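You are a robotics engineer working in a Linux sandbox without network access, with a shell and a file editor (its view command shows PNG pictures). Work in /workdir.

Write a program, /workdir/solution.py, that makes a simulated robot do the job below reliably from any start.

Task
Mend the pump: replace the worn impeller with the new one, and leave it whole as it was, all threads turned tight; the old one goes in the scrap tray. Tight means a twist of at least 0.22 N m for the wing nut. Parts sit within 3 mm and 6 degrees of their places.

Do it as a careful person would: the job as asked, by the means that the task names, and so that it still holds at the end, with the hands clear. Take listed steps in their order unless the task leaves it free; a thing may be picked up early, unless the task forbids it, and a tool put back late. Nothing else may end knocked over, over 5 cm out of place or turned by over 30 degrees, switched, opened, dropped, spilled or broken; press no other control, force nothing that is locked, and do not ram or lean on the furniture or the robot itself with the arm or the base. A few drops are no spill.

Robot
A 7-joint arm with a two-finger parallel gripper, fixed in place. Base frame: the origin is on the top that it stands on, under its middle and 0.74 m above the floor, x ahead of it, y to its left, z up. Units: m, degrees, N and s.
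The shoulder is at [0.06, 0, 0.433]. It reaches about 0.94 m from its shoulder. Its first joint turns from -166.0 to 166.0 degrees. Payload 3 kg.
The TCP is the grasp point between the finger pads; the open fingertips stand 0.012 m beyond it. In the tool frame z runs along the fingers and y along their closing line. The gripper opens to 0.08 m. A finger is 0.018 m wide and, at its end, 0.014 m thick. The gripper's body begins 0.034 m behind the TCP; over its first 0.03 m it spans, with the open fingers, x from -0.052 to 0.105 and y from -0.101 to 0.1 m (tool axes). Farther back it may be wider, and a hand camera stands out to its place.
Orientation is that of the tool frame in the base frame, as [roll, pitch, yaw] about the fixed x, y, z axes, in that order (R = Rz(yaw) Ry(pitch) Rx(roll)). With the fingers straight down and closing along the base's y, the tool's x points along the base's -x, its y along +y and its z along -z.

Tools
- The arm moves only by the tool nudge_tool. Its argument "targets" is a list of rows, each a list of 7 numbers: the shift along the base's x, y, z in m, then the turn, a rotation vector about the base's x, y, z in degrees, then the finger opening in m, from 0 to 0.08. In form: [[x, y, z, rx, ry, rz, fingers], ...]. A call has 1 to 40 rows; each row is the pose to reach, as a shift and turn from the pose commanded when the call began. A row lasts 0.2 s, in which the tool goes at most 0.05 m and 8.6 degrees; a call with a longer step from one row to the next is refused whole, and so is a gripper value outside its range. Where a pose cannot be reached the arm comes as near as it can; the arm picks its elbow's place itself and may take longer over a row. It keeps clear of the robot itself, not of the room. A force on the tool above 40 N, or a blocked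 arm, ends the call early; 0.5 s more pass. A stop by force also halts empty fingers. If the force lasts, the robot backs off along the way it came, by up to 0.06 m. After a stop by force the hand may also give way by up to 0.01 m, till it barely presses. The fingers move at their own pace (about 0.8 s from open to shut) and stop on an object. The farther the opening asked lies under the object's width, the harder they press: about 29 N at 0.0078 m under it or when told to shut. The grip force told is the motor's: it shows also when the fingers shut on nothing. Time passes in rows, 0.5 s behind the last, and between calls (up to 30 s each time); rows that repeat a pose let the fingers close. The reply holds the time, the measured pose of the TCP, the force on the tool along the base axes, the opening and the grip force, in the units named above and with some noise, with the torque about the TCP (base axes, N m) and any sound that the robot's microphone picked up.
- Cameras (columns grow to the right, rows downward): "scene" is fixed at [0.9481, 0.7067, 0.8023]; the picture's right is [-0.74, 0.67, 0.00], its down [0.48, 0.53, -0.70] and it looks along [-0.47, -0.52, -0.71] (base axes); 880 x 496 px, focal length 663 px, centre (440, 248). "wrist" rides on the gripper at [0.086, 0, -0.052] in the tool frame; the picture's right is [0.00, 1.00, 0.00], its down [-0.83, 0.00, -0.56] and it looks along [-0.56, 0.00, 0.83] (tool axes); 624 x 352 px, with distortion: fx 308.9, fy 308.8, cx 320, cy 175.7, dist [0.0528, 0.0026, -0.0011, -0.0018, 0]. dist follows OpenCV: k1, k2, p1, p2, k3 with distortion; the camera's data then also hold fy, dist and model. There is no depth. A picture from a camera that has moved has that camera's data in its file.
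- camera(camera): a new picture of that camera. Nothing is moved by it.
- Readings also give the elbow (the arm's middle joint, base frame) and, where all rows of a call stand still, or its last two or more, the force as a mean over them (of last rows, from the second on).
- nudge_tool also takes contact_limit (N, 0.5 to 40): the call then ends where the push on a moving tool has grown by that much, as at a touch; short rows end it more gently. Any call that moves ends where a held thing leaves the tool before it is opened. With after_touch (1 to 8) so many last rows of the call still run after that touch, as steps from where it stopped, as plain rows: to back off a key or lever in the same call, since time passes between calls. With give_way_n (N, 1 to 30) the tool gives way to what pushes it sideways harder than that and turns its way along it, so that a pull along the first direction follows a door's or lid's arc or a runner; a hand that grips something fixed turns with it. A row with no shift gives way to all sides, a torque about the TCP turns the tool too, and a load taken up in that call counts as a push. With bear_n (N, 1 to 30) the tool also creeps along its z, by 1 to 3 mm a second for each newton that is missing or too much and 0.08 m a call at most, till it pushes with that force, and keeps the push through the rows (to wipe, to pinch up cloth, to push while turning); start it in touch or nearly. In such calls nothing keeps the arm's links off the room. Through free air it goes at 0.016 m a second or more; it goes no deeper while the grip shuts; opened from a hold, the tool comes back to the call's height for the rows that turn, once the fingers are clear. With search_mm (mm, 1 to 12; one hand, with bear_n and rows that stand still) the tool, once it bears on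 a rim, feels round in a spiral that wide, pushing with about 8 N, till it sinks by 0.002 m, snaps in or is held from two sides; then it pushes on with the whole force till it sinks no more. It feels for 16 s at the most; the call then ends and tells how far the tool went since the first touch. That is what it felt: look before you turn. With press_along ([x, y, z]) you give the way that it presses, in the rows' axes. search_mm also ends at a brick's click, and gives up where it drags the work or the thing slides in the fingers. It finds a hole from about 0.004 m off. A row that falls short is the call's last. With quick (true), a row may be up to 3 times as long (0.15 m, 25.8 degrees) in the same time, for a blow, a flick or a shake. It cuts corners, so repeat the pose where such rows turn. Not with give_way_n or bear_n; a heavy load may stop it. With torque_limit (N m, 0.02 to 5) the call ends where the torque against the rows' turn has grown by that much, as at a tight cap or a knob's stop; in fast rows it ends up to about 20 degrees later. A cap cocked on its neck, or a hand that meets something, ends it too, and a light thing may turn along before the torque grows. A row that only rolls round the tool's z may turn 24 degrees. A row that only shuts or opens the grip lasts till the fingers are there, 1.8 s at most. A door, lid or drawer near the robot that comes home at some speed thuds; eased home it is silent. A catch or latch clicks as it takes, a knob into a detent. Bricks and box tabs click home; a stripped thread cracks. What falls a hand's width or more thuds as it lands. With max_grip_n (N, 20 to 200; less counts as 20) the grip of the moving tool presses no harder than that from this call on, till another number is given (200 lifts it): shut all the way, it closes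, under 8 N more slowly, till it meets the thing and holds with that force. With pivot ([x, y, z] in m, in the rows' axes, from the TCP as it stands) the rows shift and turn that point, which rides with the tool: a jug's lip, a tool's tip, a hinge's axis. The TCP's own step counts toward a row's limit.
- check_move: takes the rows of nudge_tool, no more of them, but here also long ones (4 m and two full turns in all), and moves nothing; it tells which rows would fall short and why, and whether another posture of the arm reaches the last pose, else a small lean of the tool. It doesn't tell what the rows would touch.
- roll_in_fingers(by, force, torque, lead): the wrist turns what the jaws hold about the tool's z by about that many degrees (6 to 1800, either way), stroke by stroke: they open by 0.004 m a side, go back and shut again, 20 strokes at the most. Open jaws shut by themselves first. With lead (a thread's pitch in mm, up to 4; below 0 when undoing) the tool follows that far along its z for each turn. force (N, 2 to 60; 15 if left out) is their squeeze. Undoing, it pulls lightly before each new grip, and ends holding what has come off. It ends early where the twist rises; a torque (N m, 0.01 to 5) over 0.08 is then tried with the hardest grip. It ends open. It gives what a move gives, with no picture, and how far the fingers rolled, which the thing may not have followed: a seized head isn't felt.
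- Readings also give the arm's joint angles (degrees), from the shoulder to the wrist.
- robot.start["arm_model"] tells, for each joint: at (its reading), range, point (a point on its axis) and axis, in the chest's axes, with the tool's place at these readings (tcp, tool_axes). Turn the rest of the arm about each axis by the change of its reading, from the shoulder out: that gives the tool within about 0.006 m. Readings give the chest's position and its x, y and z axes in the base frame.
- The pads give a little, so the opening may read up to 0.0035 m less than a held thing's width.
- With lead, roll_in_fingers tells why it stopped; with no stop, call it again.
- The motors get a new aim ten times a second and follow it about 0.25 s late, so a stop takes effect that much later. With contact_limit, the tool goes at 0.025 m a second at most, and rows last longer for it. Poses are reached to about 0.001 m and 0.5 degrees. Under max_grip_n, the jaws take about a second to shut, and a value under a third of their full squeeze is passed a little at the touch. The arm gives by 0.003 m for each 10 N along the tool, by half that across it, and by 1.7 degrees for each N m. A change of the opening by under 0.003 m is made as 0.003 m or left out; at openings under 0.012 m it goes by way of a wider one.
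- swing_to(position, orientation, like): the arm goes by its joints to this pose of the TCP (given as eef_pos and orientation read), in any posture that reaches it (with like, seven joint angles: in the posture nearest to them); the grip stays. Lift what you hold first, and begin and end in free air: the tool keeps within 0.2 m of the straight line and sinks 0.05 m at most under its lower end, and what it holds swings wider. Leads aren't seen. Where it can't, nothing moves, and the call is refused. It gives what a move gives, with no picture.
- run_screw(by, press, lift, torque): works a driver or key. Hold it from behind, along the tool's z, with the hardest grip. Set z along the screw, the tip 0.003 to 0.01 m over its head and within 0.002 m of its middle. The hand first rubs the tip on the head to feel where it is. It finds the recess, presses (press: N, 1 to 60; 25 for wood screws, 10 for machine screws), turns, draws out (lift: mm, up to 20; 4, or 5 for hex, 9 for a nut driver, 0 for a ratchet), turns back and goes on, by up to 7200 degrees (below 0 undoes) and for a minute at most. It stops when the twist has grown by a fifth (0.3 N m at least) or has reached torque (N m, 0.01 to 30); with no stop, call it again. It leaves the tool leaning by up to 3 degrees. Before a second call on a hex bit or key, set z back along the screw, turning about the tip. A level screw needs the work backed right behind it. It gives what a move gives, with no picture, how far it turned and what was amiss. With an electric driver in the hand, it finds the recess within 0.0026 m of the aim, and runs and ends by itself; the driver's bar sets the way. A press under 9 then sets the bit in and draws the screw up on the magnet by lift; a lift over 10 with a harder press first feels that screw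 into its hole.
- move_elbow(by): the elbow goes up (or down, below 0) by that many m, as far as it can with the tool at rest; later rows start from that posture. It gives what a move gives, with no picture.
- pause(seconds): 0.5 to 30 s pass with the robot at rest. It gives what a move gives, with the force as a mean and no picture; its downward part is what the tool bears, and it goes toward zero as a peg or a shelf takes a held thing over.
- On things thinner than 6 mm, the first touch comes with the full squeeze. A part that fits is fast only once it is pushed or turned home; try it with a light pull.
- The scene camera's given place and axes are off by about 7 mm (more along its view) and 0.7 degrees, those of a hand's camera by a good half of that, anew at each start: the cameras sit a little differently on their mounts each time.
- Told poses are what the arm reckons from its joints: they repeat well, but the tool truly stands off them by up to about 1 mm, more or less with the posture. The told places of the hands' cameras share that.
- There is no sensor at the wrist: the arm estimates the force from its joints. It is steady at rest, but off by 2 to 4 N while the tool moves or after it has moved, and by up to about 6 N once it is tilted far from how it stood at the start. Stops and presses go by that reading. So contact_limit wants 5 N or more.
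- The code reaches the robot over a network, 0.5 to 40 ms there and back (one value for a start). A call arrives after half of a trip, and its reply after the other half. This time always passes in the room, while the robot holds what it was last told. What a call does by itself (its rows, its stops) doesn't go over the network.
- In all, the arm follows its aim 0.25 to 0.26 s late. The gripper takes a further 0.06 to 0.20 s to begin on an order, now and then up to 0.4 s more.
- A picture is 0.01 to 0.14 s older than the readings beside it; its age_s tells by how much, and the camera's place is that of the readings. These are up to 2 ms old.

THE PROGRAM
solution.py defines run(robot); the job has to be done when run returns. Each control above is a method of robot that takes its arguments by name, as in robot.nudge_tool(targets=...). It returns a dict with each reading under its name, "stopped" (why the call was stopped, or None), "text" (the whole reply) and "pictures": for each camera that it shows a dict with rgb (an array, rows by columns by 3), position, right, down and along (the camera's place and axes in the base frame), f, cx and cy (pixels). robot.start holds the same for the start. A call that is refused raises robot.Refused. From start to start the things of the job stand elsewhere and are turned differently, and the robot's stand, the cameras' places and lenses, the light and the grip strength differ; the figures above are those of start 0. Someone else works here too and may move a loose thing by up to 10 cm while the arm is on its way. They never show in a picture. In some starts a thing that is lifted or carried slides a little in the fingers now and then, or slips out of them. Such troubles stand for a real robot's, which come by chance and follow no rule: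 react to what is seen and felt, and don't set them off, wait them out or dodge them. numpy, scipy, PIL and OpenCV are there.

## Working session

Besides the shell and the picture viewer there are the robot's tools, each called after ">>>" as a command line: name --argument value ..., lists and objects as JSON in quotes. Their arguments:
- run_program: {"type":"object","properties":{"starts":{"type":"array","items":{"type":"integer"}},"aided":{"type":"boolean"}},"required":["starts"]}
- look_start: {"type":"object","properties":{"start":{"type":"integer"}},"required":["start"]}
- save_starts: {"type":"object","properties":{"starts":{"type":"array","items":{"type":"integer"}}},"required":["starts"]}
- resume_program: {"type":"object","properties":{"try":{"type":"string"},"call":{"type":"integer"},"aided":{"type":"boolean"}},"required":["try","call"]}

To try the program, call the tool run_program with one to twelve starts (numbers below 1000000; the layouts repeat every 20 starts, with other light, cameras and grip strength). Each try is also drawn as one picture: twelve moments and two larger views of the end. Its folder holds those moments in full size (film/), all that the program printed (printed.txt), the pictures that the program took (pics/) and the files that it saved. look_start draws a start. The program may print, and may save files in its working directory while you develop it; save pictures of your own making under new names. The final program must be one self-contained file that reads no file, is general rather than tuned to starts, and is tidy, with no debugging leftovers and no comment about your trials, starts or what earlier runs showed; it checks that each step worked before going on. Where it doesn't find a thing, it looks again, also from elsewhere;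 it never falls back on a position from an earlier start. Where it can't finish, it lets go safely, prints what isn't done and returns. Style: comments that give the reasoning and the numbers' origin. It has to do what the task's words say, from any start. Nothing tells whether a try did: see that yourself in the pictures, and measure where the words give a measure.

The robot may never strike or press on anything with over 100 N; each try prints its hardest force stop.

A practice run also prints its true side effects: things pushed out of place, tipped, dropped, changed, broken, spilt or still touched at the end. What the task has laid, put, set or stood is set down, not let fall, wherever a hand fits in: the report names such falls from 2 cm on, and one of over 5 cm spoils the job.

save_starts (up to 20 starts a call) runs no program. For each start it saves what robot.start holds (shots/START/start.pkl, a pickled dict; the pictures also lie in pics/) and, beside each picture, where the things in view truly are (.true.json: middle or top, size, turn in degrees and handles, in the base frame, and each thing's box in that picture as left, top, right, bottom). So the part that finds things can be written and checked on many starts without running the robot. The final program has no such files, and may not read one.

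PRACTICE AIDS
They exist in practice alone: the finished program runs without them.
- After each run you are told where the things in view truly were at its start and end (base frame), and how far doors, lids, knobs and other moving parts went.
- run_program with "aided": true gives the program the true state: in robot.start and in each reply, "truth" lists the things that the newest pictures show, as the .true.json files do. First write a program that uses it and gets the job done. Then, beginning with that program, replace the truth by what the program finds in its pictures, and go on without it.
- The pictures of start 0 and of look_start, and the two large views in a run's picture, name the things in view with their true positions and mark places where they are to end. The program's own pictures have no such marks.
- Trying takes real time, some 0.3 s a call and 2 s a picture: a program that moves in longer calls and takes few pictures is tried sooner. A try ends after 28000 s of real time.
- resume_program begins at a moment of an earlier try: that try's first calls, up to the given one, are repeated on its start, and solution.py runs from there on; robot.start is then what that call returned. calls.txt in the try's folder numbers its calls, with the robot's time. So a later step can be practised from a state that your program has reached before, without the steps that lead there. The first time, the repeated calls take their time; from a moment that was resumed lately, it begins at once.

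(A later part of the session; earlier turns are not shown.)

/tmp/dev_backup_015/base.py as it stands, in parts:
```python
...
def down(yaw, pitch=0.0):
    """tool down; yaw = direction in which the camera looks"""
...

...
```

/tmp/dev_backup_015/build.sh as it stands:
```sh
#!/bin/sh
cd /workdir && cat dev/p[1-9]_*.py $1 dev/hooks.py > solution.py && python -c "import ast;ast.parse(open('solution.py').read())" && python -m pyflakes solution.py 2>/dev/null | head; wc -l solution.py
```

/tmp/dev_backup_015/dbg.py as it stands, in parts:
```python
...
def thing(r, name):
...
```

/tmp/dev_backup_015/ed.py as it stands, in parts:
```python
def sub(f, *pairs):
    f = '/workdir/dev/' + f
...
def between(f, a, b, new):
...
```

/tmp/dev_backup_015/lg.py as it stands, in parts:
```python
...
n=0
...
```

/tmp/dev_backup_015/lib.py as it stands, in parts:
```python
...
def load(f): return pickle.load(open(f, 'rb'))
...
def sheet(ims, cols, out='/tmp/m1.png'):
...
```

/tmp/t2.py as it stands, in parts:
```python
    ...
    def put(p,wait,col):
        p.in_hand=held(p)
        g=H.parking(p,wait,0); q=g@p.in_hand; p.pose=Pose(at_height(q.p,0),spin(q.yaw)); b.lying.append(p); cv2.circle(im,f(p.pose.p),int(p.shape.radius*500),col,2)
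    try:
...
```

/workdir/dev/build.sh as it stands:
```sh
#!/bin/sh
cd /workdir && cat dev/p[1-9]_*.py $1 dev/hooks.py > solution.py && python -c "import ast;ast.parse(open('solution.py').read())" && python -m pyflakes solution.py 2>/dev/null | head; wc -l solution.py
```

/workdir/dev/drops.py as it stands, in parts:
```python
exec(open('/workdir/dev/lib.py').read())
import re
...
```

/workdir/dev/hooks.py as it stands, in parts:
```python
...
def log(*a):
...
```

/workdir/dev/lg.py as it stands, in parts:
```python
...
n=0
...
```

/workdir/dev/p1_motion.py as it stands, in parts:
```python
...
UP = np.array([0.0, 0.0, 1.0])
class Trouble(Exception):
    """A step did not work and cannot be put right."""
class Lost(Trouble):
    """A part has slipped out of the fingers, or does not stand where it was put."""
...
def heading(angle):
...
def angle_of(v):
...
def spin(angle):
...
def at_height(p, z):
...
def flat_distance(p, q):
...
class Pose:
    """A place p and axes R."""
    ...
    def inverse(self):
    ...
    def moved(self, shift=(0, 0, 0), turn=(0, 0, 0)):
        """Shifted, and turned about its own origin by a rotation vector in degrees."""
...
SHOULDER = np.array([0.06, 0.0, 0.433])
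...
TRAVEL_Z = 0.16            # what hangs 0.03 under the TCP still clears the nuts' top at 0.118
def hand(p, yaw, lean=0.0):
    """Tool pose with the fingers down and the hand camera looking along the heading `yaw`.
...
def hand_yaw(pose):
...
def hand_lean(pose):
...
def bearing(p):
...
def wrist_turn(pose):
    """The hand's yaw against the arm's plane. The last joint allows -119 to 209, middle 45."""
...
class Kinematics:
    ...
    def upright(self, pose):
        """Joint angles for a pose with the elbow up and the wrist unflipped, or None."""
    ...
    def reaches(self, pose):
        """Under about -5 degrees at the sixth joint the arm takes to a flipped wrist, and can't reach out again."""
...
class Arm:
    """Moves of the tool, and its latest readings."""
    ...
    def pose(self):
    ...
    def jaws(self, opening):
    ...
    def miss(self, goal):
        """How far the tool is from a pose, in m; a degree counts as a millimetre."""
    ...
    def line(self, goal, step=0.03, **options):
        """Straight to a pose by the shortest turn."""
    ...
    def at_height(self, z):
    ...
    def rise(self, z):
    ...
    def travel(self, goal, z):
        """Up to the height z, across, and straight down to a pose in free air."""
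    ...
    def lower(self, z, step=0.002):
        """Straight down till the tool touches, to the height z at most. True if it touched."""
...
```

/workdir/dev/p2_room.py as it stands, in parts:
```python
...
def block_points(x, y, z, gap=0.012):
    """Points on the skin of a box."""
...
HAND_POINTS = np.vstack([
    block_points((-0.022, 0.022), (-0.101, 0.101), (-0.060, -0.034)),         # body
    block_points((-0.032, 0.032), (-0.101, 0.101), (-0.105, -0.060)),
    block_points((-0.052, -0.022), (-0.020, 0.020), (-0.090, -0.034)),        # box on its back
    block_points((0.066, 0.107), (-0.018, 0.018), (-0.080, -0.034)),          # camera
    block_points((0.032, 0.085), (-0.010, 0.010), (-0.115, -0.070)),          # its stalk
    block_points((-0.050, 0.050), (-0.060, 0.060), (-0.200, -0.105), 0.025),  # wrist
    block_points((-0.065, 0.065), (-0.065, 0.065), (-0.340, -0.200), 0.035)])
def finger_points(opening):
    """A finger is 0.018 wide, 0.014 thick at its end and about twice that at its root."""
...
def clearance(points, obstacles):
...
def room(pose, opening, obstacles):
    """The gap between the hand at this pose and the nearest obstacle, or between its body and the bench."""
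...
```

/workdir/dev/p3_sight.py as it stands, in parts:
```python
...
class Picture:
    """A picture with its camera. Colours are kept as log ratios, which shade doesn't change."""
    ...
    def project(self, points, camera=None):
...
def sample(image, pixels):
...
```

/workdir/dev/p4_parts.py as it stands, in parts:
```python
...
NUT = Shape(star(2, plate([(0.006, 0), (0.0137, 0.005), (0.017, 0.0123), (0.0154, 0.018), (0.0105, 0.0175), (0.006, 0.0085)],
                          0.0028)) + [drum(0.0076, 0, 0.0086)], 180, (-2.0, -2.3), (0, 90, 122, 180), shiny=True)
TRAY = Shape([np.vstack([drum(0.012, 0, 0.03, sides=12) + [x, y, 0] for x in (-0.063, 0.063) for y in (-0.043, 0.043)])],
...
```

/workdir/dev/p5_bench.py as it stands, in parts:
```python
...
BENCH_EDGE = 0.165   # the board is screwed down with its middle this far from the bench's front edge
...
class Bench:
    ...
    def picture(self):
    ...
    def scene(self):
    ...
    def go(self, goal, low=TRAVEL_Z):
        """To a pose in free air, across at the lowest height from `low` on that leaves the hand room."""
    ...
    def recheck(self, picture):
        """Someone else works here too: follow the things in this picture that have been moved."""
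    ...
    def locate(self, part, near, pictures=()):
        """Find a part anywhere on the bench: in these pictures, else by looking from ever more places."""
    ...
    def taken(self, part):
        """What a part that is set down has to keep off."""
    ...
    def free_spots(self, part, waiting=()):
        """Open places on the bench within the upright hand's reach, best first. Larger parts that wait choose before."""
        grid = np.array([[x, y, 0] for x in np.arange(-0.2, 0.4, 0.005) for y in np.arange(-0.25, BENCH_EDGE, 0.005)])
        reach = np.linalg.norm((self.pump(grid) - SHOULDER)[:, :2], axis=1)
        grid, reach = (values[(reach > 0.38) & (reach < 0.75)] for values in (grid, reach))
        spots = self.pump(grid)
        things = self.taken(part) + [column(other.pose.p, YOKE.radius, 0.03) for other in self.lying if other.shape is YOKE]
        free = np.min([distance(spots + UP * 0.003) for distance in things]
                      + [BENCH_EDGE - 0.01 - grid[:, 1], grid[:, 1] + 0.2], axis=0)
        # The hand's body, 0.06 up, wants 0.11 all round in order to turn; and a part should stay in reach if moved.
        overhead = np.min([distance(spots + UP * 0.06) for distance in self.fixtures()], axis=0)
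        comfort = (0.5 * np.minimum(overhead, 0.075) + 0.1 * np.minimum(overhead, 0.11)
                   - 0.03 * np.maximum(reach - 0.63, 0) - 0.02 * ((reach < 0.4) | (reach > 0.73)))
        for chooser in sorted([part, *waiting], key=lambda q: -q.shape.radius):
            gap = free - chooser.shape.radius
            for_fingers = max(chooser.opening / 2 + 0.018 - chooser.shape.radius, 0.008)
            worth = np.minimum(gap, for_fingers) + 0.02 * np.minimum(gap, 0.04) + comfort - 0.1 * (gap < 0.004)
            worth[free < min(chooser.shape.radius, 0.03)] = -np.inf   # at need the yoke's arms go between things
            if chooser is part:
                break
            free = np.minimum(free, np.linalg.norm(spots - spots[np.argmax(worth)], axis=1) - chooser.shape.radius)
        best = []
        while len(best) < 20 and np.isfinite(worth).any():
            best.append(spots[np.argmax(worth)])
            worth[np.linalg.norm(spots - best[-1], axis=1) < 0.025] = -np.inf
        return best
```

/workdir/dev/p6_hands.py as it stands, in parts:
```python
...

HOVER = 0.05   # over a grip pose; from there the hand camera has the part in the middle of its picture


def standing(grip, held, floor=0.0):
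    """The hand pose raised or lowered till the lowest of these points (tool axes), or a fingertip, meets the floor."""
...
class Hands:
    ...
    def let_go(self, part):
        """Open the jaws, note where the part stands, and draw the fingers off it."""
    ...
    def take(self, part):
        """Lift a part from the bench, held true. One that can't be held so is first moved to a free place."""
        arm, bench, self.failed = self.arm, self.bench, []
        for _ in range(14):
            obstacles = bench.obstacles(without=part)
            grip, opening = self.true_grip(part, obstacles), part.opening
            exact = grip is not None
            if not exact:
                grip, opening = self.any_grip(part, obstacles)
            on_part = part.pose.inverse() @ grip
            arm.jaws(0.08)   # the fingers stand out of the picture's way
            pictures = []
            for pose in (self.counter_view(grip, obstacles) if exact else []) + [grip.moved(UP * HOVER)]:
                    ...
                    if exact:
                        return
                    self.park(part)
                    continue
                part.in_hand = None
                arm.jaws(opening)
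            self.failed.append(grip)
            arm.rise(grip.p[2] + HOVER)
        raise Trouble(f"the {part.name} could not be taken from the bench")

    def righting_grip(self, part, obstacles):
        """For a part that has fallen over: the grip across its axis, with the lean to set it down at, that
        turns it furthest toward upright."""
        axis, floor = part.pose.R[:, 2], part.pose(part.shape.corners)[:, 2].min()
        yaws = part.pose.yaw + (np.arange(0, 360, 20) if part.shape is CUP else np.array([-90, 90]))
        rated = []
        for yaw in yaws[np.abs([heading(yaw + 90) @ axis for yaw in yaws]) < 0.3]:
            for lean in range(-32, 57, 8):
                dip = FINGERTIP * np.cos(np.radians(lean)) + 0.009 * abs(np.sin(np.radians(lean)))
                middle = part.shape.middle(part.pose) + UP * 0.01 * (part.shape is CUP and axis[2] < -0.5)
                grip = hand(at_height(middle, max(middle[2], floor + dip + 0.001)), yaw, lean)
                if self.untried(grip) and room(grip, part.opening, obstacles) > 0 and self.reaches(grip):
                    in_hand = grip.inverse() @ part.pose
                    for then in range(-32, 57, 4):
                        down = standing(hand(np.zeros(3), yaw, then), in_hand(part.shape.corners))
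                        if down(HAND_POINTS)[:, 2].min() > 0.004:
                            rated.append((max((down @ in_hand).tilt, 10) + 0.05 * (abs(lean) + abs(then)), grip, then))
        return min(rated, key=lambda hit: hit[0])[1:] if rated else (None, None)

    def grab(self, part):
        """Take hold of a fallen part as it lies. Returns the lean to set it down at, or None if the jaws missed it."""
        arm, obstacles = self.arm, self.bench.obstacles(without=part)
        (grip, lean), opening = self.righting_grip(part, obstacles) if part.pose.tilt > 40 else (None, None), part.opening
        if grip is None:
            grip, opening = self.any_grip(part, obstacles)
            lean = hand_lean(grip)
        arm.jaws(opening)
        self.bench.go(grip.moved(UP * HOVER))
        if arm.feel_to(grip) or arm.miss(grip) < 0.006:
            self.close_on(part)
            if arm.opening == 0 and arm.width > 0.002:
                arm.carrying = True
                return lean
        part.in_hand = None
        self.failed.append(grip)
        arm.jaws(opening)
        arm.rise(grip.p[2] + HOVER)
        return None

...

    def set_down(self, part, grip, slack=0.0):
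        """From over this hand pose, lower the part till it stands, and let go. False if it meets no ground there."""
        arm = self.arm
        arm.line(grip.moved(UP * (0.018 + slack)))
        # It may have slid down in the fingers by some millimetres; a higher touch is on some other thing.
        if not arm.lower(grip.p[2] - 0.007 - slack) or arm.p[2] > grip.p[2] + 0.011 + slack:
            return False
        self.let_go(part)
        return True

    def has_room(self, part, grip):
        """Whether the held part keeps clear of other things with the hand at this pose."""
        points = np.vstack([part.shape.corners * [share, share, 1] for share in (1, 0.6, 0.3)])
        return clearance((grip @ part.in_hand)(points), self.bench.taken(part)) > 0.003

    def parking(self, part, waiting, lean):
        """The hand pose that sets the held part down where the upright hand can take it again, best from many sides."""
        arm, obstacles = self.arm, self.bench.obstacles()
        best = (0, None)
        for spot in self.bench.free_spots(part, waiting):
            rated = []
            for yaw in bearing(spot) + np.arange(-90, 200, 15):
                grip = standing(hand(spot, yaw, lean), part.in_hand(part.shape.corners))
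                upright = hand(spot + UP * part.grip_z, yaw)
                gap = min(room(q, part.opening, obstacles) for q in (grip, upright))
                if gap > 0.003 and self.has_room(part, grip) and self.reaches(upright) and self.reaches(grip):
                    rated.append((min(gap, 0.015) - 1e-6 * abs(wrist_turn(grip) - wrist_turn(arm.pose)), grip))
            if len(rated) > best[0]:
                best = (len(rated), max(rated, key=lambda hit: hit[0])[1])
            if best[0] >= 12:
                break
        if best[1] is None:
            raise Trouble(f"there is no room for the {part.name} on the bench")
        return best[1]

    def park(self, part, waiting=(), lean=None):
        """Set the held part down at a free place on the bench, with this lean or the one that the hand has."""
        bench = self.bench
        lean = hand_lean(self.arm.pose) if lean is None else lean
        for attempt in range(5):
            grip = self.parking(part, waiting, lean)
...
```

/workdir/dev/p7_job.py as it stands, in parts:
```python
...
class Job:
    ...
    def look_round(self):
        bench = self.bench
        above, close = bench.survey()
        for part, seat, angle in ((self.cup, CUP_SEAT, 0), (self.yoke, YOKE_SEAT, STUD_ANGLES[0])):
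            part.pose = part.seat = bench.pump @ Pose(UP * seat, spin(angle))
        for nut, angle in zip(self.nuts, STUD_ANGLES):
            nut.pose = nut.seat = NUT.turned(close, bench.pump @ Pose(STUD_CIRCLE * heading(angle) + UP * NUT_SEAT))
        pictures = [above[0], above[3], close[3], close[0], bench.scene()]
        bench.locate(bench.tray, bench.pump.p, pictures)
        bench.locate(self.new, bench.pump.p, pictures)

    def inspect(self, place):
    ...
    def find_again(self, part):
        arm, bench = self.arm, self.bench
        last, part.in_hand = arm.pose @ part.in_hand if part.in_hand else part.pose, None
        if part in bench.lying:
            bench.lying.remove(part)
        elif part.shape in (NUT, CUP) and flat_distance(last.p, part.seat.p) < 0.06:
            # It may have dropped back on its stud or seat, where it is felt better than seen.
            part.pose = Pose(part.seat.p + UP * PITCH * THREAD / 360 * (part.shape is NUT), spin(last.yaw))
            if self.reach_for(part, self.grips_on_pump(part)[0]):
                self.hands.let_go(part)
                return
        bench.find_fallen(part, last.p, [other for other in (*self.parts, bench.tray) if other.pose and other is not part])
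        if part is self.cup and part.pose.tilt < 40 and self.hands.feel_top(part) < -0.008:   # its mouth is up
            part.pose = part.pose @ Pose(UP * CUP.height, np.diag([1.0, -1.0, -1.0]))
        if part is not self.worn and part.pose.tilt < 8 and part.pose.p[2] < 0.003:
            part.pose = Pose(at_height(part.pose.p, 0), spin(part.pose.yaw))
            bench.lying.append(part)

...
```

```bash
cd /workdir/dev && cat > x_t.py <<'EOF'


def run(robot):
    job = Job(robot)
    arm, bench, hands = job.arm, job.bench, job.hands
    cam = Picture(robot.start['pictures']['scene']).camera
    arm.jaws(0.033)
    z, y = cam.R[:, 1], cam.R[:, 2]
    for sign in (1, -1):
        R = np.c_[np.cross(sign * y, z), sign * y, z]
        for d in (0.4, 0.45, 0.5, 0.55, 0.6, 0.65):
            q = Pose(cam.p + d * y + 0.05 * z, R)
            if arm.kinematics.reaches(q):
                arm.travel(hand(at_height(SHOULDER + 0.5 * heading(bearing(q.p)), 0.35), hand_yaw(q)), 0.35)
                arm.line(q); bench.scene(); log('   >> AT', d, sign, arm.miss(q))
                arm.line(hand(at_height(SHOULDER + 0.5 * heading(bearing(q.p)), 0.35), hand_yaw(q)))
                break
    arm.rise(0.25)
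EOF
./build.sh dev/x_t.py
```

```text
1733 solution.py
```

>>> run_program --starts '[0]' --aided true

```text
start 0: the program ran to its end; ended at 28 s after 12 calls; force stops 0; side effects: none; picture: runs/021_start0/film.png
truly, at the start (base frame, m): new impeller middle [0.493, 0.064, 0.01], turned -174.0 degrees; impeller cup middle [0.48, 0.17, 0.076], turned 180.0 degrees; clamp yoke middle [0.48, 0.156, 0.105], turned 180.0 degrees; wing nut middle [0.48, 0.114, 0.109], turned 180.0 degrees; wing nut middle [0.529, 0.198, 0.109], turned 180.0 degrees; wing nut middle [0.432, 0.198, 0.109], turned 180.0 degrees; pump scrap top [0.81, 0.15, 0.004], turned 180.0 degrees
truly, at the end (base frame, m): new impeller middle [0.493, 0.064, 0.01], turned -174.0 degrees; impeller cup middle [0.48, 0.17, 0.076], turned 180.0 degrees; clamp yoke middle [0.48, 0.156, 0.105], turned 180.0 degrees; wing nut middle [0.48, 0.114, 0.109], turned 180.0 degrees; wing nut middle [0.529, 0.198, 0.109], turned 180.0 degrees; wing nut middle [0.432, 0.198, 0.109], turned 180.0 degrees; pump scrap top [0.81, 0.15, 0.004], turned 180.0 degrees
```

```bash
cd /workdir/dev && python lg.py 021_start0 0 2000 '' 200; ls ../runs/021_start0
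```

```text
1 1s jaws [233.2, 405.1, 318.0] y0.0 l0 F [0, 0, 0] T -0.01 w33.0 j [146, 0, 41, 66]
2 2s rise<travel [232.8, 404.7, 350.2] y0.0 l0 F [1, -1, -2] T -0.11 w33.0 j [145, 1, 46, 66]
3 7s travel [464.8, 293.8, 349.7] y137.9 l-0 F [1, -2, -1] T 0.07 w33.0 j [133, 0, 48, -101]
4 8s travel [464.4, 294.1, 349.7] y137.8 l-0 F [1, -2, -1] T 0.09 w33.0 j [133, 0, 48, -101]
5 11s  [783.5, 526.2, 481.1] y137.8 l-0 F [0, 0, -2] T 0.09 w33.0 j [52, 27, 35, -117]
6 PIC scene scene new impeller(493, 64, 10) y-174.0 t0 impeller cup(480, 170, 76) y180.0 t0 clamp yoke(480, 156, 105) y180.0 t0 wing nut(480, 114, 109) y180.0 t0 wing nut(432, 198, 109) y180.0 t0 pump
   >> AT 0.4 1 0.0007994014987495257
7 15s  [464.3, 293.6, 349.5] y137.5 l0 F [2, 0, -1] T -0.01 w33.0 j [134, -1, 47, -100]
8 20s travel [464.5, 294.1, 349.6] y-42.2 l0 F [1, -1, -1] T -0.06 w33.0 j [133, 0, 48, 78]
9 21s travel [464.6, 294.1, 349.6] y-42.1 l0 F [1, -1, -1] T -0.05 w33.0 j [133, 0, 48, 78]
10 24s  [783.8, 525.6, 481.9] y-42.2 l0 F [0, 0, 0] T 0.26 w33.0 j [52, 19, 34, 66]
11 PIC scene scene
   >> AT 0.4 -1 0.00029594522133635727
12 28s  [464.6, 293.7, 350.0] y-42.2 l-0 F [2, 0, -2] T -0.03 w33.0 j [134, 0, 47, 78]
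aims.txt
c0006.pkl
c0011.pkl
calls.txt
film
film.png
log.txt
pics
printed.txt
solution.py
```

```bash
cd /workdir/dev && cat > /tmp/t4.py <<'EOF'
exec(open('/workdir/dev/lib.py').read())
ims=[]
for n in (6,11):
    d=load(f'/workdir/runs/021_start0/c{n:04d}.pkl'); pic=Picture(d['pic']); T=Pose(d['p'],d['R'])
    xs=np.arange(-0.1,0.14,0.0003); zs=np.arange(-0.2,0.03,0.0003)
    P=np.array([[[x,0,z] for x in xs] for z in zs]); im=sample(pic.rgb,pic.project(T(P)))[...,::-1].copy()
    f=lambda x,z:(int((x+0.1)/0.0003),int((z+0.2)/0.0003))
    for x in np.arange(-0.1,0.14,0.02): cv2.line(im,f(x,-0.2),f(x,0.03),(0,255,0),1); cv2.putText(im,'%d'%round(x*1000),f(x,0.028),0,0.45,(0,255,255))
    for z in np.arange(-0.2,0.03,0.02): cv2.line(im,f(-0.1,z),f(0.14,z),(0,255,0),1); cv2.putText(im,'%d'%round(z*1000),f(-0.1,z),0,0.45,(0,255,255))
    ims.append(im)
sheet(ims,2)
EOF
python /tmp/t4.py && echo ok
```

```text
ok
```

View /tmp/m1.png

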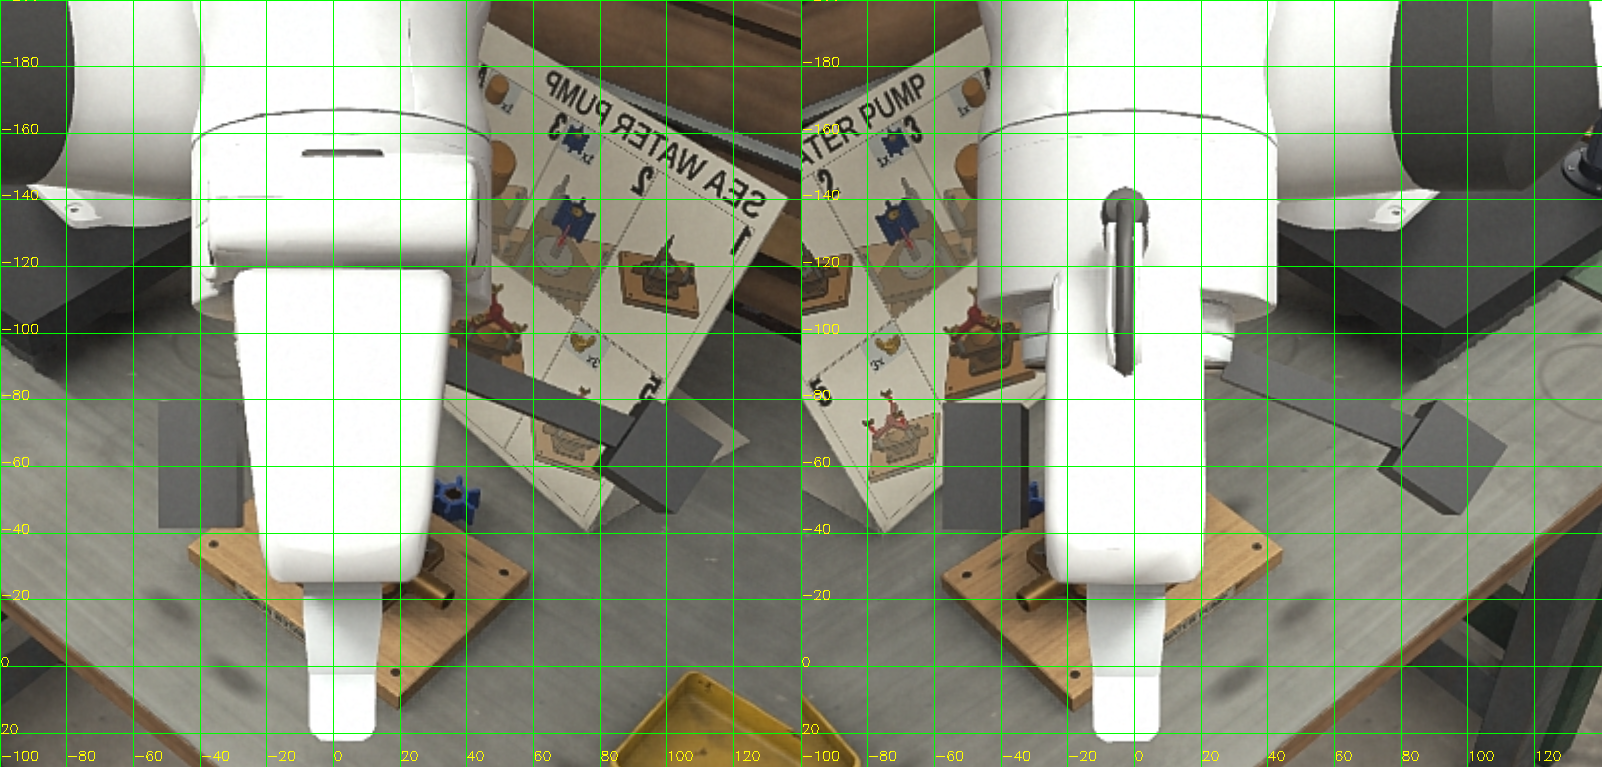

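```bash
cd /workdir/dev && cat > x_t.py <<'EOF'


def run(robot):
    job = Job(robot); job.look_round()
    arm, bench, hands = job.arm, job.bench, job.hands
    arm.jaws(0.033)
    obstacles = bench.obstacles()
    for lean in (-38, -44, -55, 52, 58, 68):
        best = (-1, None)
        for x in np.arange(-0.25, 0.4, 0.02):
            for y in np.arange(-0.24, 0.14, 0.02):
                p = bench.pump([x, y, 0.025])
                if not 0.35 < flat_distance(p, SHOULDER) < 0.8: continue
                for turn in ((180, 150, 120, 90, -90, 200) if lean > 0 else (0, 30, -30, 60, -60, 90, -90)):
                    q = hand(p, bearing(p) + turn, lean)
                    gap = clearance(q(HAND_POINTS[::3]), obstacles)
                    if gap > best[0] and bench.pump.inverse()(q([[0.1, 0, -0.05], [-0.05, 0, -0.05], [0, 0, 0]]))[:, 1].max() < 0.14 and arm.kinematics.reaches(q) and arm.kinematics.reaches(q.moved(UP * 0.1)): best = (gap, q)
        gap, q = best
        if gap < 0.008: log('   >> LEAN', lean, 'no room', gap); continue
        low = min(q(HAND_POINTS)[:, 2].min(), q(finger_points(0.033))[:, 2].min())
        bench.go(q.moved(UP * (0.012 - low)))
        touched = arm.lower(0.005)
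        log('   >> LEAN', lean, 'gap %.3f' % gap, touched, 'tcp z %.1f' % (arm.p[2] * 1000), 'model %.1f' % ((0.025 - low) * 1000), 'lean %.1f' % hand_lean(arm.pose), np.round(bench.pump.inverse()(arm.p), 3), round(wrist_turn(arm.pose)), arm.reply['torque'])
        arm.rise(0.16)
    arm.rise(0.25)
EOF
./build.sh dev/x_t.py
```

```text
1740 solution.py
```

>>> run_program --starts '[16]' --aided true

```text
start 16: the program ran to its end; ended at 165 s after 80 calls; force stops 0; side effects: none; picture: runs/022_start16/film.png
truly, at the start (base frame, m): new impeller middle [0.484, -0.027, 0.01], turned -164.0 degrees; impeller cup middle [0.43, 0.12, 0.076], turned 180.0 degrees; clamp yoke middle [0.43, 0.106, 0.105], turned 180.0 degrees; wing nut middle [0.43, 0.064, 0.109], turned 180.0 degrees; wing nut middle [0.479, 0.148, 0.109], turned 180.0 degrees; wing nut middle [0.382, 0.148, 0.109], turned 180.0 degrees; pump scrap top [0.76, 0.1, 0.004], turned 180.0 degrees; scrap tray middle [0.76, 0.1, 0.015], turned 180.0 degrees
truly, at the end (base frame, m): new impeller middle [0.484, -0.027, 0.01], turned -164.0 degrees; impeller cup middle [0.43, 0.12, 0.076], turned 180.0 degrees; clamp yoke middle [0.43, 0.106, 0.105], turned 180.0 degrees; wing nut middle [0.43, 0.064, 0.109], turned 180.0 degrees; wing nut middle [0.479, 0.148, 0.109], turned 180.0 degrees; wing nut middle [0.382, 0.148, 0.109], turned 180.0 degrees; pump scrap top [0.76, 0.1, 0.004], turned 180.0 degrees; scrap tray middle [0.76, 0.1, 0.015], turned 180.0 degrees
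```

```bash
cd /workdir/dev && python lg.py 022_start16 0 2000 'LEAN|Error|Trouble' 200
```

```text
   >> LEAN -38 gap 0.063 True tcp z 17.9 model 39.1 lean -37.2 [ 0.371 -0.14   0.018] 90 [-0.37, -0.1, -0.3]
   >> LEAN -44 gap 0.061 True tcp z 28.8 model 49.9 lean -43.2 [ 0.371 -0.121  0.029] 90 [-0.17, -0.19, -0.15]
   >> LEAN -55 gap 0.050 True tcp z 48.6 model 68.1 lean -54.4 [ 0.351 -0.1    0.049] 90 [-0.38, -0.07, -0.11]
   >> LEAN 52 gap 0.049 True tcp z 13.8 model 20.0 lean 52.1 [ 0.351 -0.1    0.014] -90 [0.09, -0.18, -0.08]
   >> LEAN 58 gap 0.051 True tcp z 18.9 model 26.1 lean 57.7 [ 0.351 -0.1    0.019] -90 [0.08, -0.29, -0.07]
   >> LEAN 68 gap 0.052 True tcp z 30.1 model 35.5 lean 67.6 [0.271 0.06  0.03 ] 90 [-0.02, 0.13, -0.2]
```

```bash
cd /workdir/dev && cp -r /workdir/dev /tmp/dev_backup_019 && cat > /tmp/e2.py <<'EOF'
exec(open('/workdir/dev/ed.py').read())
sub('p2_room.py',
("""    block_points((-0.052, -0.022), (-0.020, 0.020), (-0.090, -0.034)),        # box on its back
    block_points((0.066, 0.107), (-0.018, 0.018), (-0.080, -0.034)),          # camera
    block_points((0.032, 0.085), (-0.010, 0.010), (-0.115, -0.070)),          # its stalk
""","""    block_points((-0.052, -0.022), (-0.020, 0.020), (-0.086, -0.046)),        # box on its back
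    block_points((0.070, 0.096), (-0.018, 0.018), (-0.086, -0.050)),          # camera
    block_points((0.096, 0.107), (-0.018, 0.018), (-0.080, -0.066)),
    block_points((0.032, 0.070), (-0.010, 0.010), (-0.102, -0.068)),          # its stalk
"""))
sub('p4_parts.py',("(0, 90, 122, 180), shiny","(0, 122, 90, 180), shiny"))
sub('p3_sight.py',("""    `tilts` are the turns about its x axis at which it comes to rest when it is dropped.\"\"\"""",
"""    `tilts` are the turns about its x axis at which it comes to rest: upright, on its side, and others.\"\"\""""))
sub('p5_bench.py',
("""                   - 0.03 * np.maximum(reach - 0.63, 0) - 0.02 * ((reach < 0.4) | (reach > 0.73)))
""","""                   - 0.03 * np.maximum(reach - 0.63, 0) - 0.02 * ((reach < 0.4) | (reach > 0.73))
                   - 0.1 * np.maximum(grid[:, 1] - BENCH_EDGE + 0.12, 0))   # from near the edge it might roll off
"""))
sub('p6_hands.py',
("""HOVER = 0.05   # over a grip pose; from there the hand camera has the part in the middle of its picture
""","""HOVER = 0.05    # over a grip pose; from there the hand camera has the part in the middle of its picture
TOPPLE = 43.0   # let go at a smaller tilt, a part drops on its foot; the wing nut's limit is the least, 49
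"""),
("        for _ in range(14):\n","        for _ in range(10):\n"),
("""        raise Trouble(f"the {part.name} could not be taken from the bench")""","""        raise Lost(f"the {part.name} does not lie as it seems to")"""),
("""        \"\"\"For a part that has fallen over: the grip across its axis, with the lean to set it down at, that
        turns it furthest toward upright.\"\"\"""","""        \"\"\"For a part that has fallen over: the grip across its axis, with the lean to set it down at, that
        stands it up; failing that, the one that lays it on its side for another go.\"\"\""""),
("            for lean in range(-32, 57, 8):\n","            for lean in range(-40, 57, 4):\n"),
("room(grip, part.opening, obstacles) > 0 and self.reaches(grip):","room(grip, part.opening, obstacles) > 0.001 and self.reaches(grip):"),
("""                    for then in range(-32, 57, 4):
""","""                    for then in range(-40, 57, 2):
"""),
("""                        if down(HAND_POINTS)[:, 2].min() > 0.004:
                            rated.append((max((down @ in_hand).tilt, 10) + 0.05 * (abs(lean) + abs(then)), grip, then))
""","""                        if down(HAND_POINTS)[:, 2].min() > 0.0015:
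                            tilt = (down @ in_hand).tilt
                            off = max(tilt, 20) if tilt < TOPPLE else 90 + abs(tilt - part.shape.tilts[1])
                            rated.append((off + 0.03 * (abs(lean) + abs(then)), grip, then))
"""),
("if part.pose.tilt > 40 else (None, None)","if part.pose.tilt > TOPPLE else (None, None)"),
)
between('p6_hands.py','    def set_down(',None,'''    def set_down(self, part, grip, slack=0.0):
        """From over this hand pose, lower the part till it stands, and let go. False if it meets no ground there."""
        arm = self.arm
        arm.line(grip.moved(UP * (0.018 + slack)))
        # It may have slid down in the fingers by some millimetres; a higher touch is on some other thing.
        if not arm.lower(0.005) or arm.p[2] > grip.p[2] + 0.009 + slack:
            return False
        self.let_go(part)
        return True

    def gap_round(self, part, grip):
        """The gap between the held part and other things, with the hand at this pose."""
        points = np.vstack([part.shape.corners * [share, share, 1] for share in (1, 0.6, 0.3)])
        return clearance((grip @ part.in_hand)(points), self.bench.taken(part))

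    def parking(self, part, waiting, lean, tried=()):
        """The hand pose that sets the held part down where the hand can take it again, best from many sides."""
        arm, obstacles = self.arm, self.bench.obstacles()
        best = (0, None)
        for spot in self.bench.free_spots(part, waiting):
            if any(flat_distance(spot, p) < 0.02 for p in tried):
                continue
            rated = []
            for yaw in bearing(spot) + np.arange(-90, 200, 15):
                grip = standing(hand(spot, yaw, lean), part.in_hand(part.shape.corners))
                again, lies = hand(spot + UP * part.grip_z, yaw), grip @ part.in_hand
                if lies.tilt > TOPPLE:   # to stand it up next, the hand has to lean as far as its camera lets it
                    again = hand(spot + UP * 0.02, angle_of(-lies.R[:, 2]), -34)
                gap = min(room(q, part.opening, obstacles) for q in (grip, again))
                if gap > 0.001 and self.gap_round(part, grip) > 0.003 and self.reaches(again) and self.reaches(grip):
                    rated.append((min(gap, 0.015) + min(self.gap_round(part, grip), 0.02)
                                  - 1e-6 * abs(wrist_turn(grip) - wrist_turn(arm.pose)), grip))
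            if len(rated) > best[0]:
                best = (len(rated), max(rated, key=lambda hit: hit[0])[1])
            if best[0] >= 12:
                break
        if best[1] is None:
            raise Trouble(f"there is no room for the {part.name} on the bench")
        return best[1]

    def park(self, part, waiting=(), lean=None):
        """Set the held part down at a free place on the bench, with this lean or the one that the hand has."""
        bench, tried = self.bench, []
        lean = hand_lean(self.arm.pose) if lean is None else lean
        for _ in range(6):
            grip = self.parking(part, waiting, lean, tried)
            gap = room(grip, part.opening, bench.obstacles())
            bench.go(Pose(at_height(grip.p, TRAVEL_Z), grip.R))
            bench.recheck(bench.picture())
            if self.gap_round(part, grip) < 0.003 or room(grip, part.opening, bench.obstacles()) < min(gap, 0.01) - 0.003:
                continue   # something has been moved there meanwhile
            # Early touches at several places mean that it sits lower in the fingers than it did.
            if self.set_down(part, grip, 0.005 * len(tried)):
                part.pose = Pose(at_height(part.pose.p, 0), spin(part.pose.yaw))
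                bench.lying.append(part)
                return
            tried.append(grip.p)
        raise Trouble(f"the {part.name} could not be set down")
''')
sub('p7_job.py',
("""        bench.locate(bench.tray, bench.pump.p, pictures)
        bench.locate(self.new, bench.pump.p, pictures)
""","""        for part in (bench.tray, self.new):
            bench.locate(part, bench.pump.p, pictures)
            bench.locate(part, part.pose.p)   # again from over it: a glimpse or the far camera may be 0.01 off
"""),
("if part is self.cup and part.pose.tilt < 40 and","if part is self.cup and part.pose.tilt < TOPPLE and"),
)
EOF
python /tmp/e2.py && cat > x_slip.py <<'EOF'


# practice only: let go of carried parts at random
_rng = []
_true_send = Arm.send
def _slippy(self, rows, **o):
    if not _rng: _rng.append(np.random.default_rng(int(abs(np.array(self.robot.start['pictures']['scene']['position']).sum()) * 1e7) % 100000 + SALT)); _rng.append(0)
    rows = np.array(rows, float)
    if self.carrying and not o and _rng[1] < MOST and self.aim.p[2] + rows[-1, 2] > 0.03 and _rng[0].random() < RATE * min(len(rows), 20):
        k = int(_rng[0].integers(len(rows)))
        if self.aim.p[2] + rows[k, 2] > 0.05:
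            _rng[1] += 1
            rows = rows[:k + 3]; rows[k:, 6] = min(self.width + 0.012, 0.08)
            self.carrying = False
            _true_send(self, np.vstack([rows, rows[-1:], rows[-1:]]))
            _true_send(self, [[0, 0, 0, 0, 0, 0, 0.0]])
            log('   >> INJECTED at', np.round(self.p * 1000).tolist())
            raise Lost('injected')
    return _true_send(self, rows, **o)
Arm.send = _slippy
RATE, MOST, SALT = 0.012, 6, 0
EOF
./build.sh dev/x_slip.py; sed -i 's/g=H.parking(p,wait,0)/g=H.parking(p,wait,0)/' /tmp/t2.py; OMP_NUM_THREADS=1 timeout 550 python /tmp/t2.py
```

```text
1747 solution.py
0 regrasp ok 3 /3 0 untrue ['any: lean 24 open 0.080 room 0.006', 'tray lean 0'] 3.4s
1 regrasp ok 3 /3 0 untrue ['any: lean -24 open 0.056 room 0.024', 'tray lean 0'] 3.8s
2 regrasp ok 3 /3 0 untrue ['any: lean -12 open 0.056 room 0.043', 'tray lean 0'] 4.3s
3 regrasp ok 3 /3 0 untrue ['tray lean 0'] 1.7s
4 regrasp ok 3 /3 1 untrue ['any: lean 46 open 0.056 room 0.017', 'tray lean 0'] 3.2s
5 regrasp ok 3 /3 0 untrue ['any: lean -24 open 0.056 room 0.021', 'tray lean 0'] 4.3s
6 regrasp ok 3 /3 0 untrue ['any: lean 12 open 0.056 room 0.025', 'tray lean 0'] 6.9s
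7 regrasp ok 3 /3 0 untrue ['tray lean 0'] 5.1s
8 regrasp ok 3 /3 1 untrue ['any: lean 12 open 0.056 room 0.038', 'tray lean 0'] 4.2s
9 regrasp ok 3 /3 0 untrue ['tray lean 0'] 4.4s
10 regrasp ok 3 /3 0 untrue ['any: lean 12 open 0.056 room 0.028', 'tray lean 0'] 7.5s
11 regrasp ok 3 /3 1 untrue ['any: lean -12 open 0.056 room 0.027', 'tray lean 0'] 8.1s
12 regrasp ok 3 /3 0 untrue ['any: lean 12 open 0.056 room 0.011', 'tray lean 0'] 6.0s
13 regrasp ok 3 /3 0 untrue ['any: lean -12 open 0.056 room 0.013', 'tray lean 0'] 3.2s
14 regrasp ok 3 /3 0 untrue ['tray lean 0'] 1.9s
15 regrasp ok 3 /3 2 untrue ['any: lean 24 open 0.056 room 0.021', 'tray lean 0'] 11.0s
16 regrasp ok 3 /3 0 untrue ['tray lean 0'] 1.8s
17 regrasp ok 3 /3 0 untrue ['any: lean 12 open 0.056 room 0.022', 'tray lean 0'] 5.0s
18 regrasp ok 3 /3 0 untrue ['any: lean 24 open 0.056 room 0.020', 'tray lean 0'] 2.9s
19 regrasp ok 3 /3 0 untrue ['any: lean 24 open 0.056 room 0.023', 'tray lean 0'] 3.3s
```

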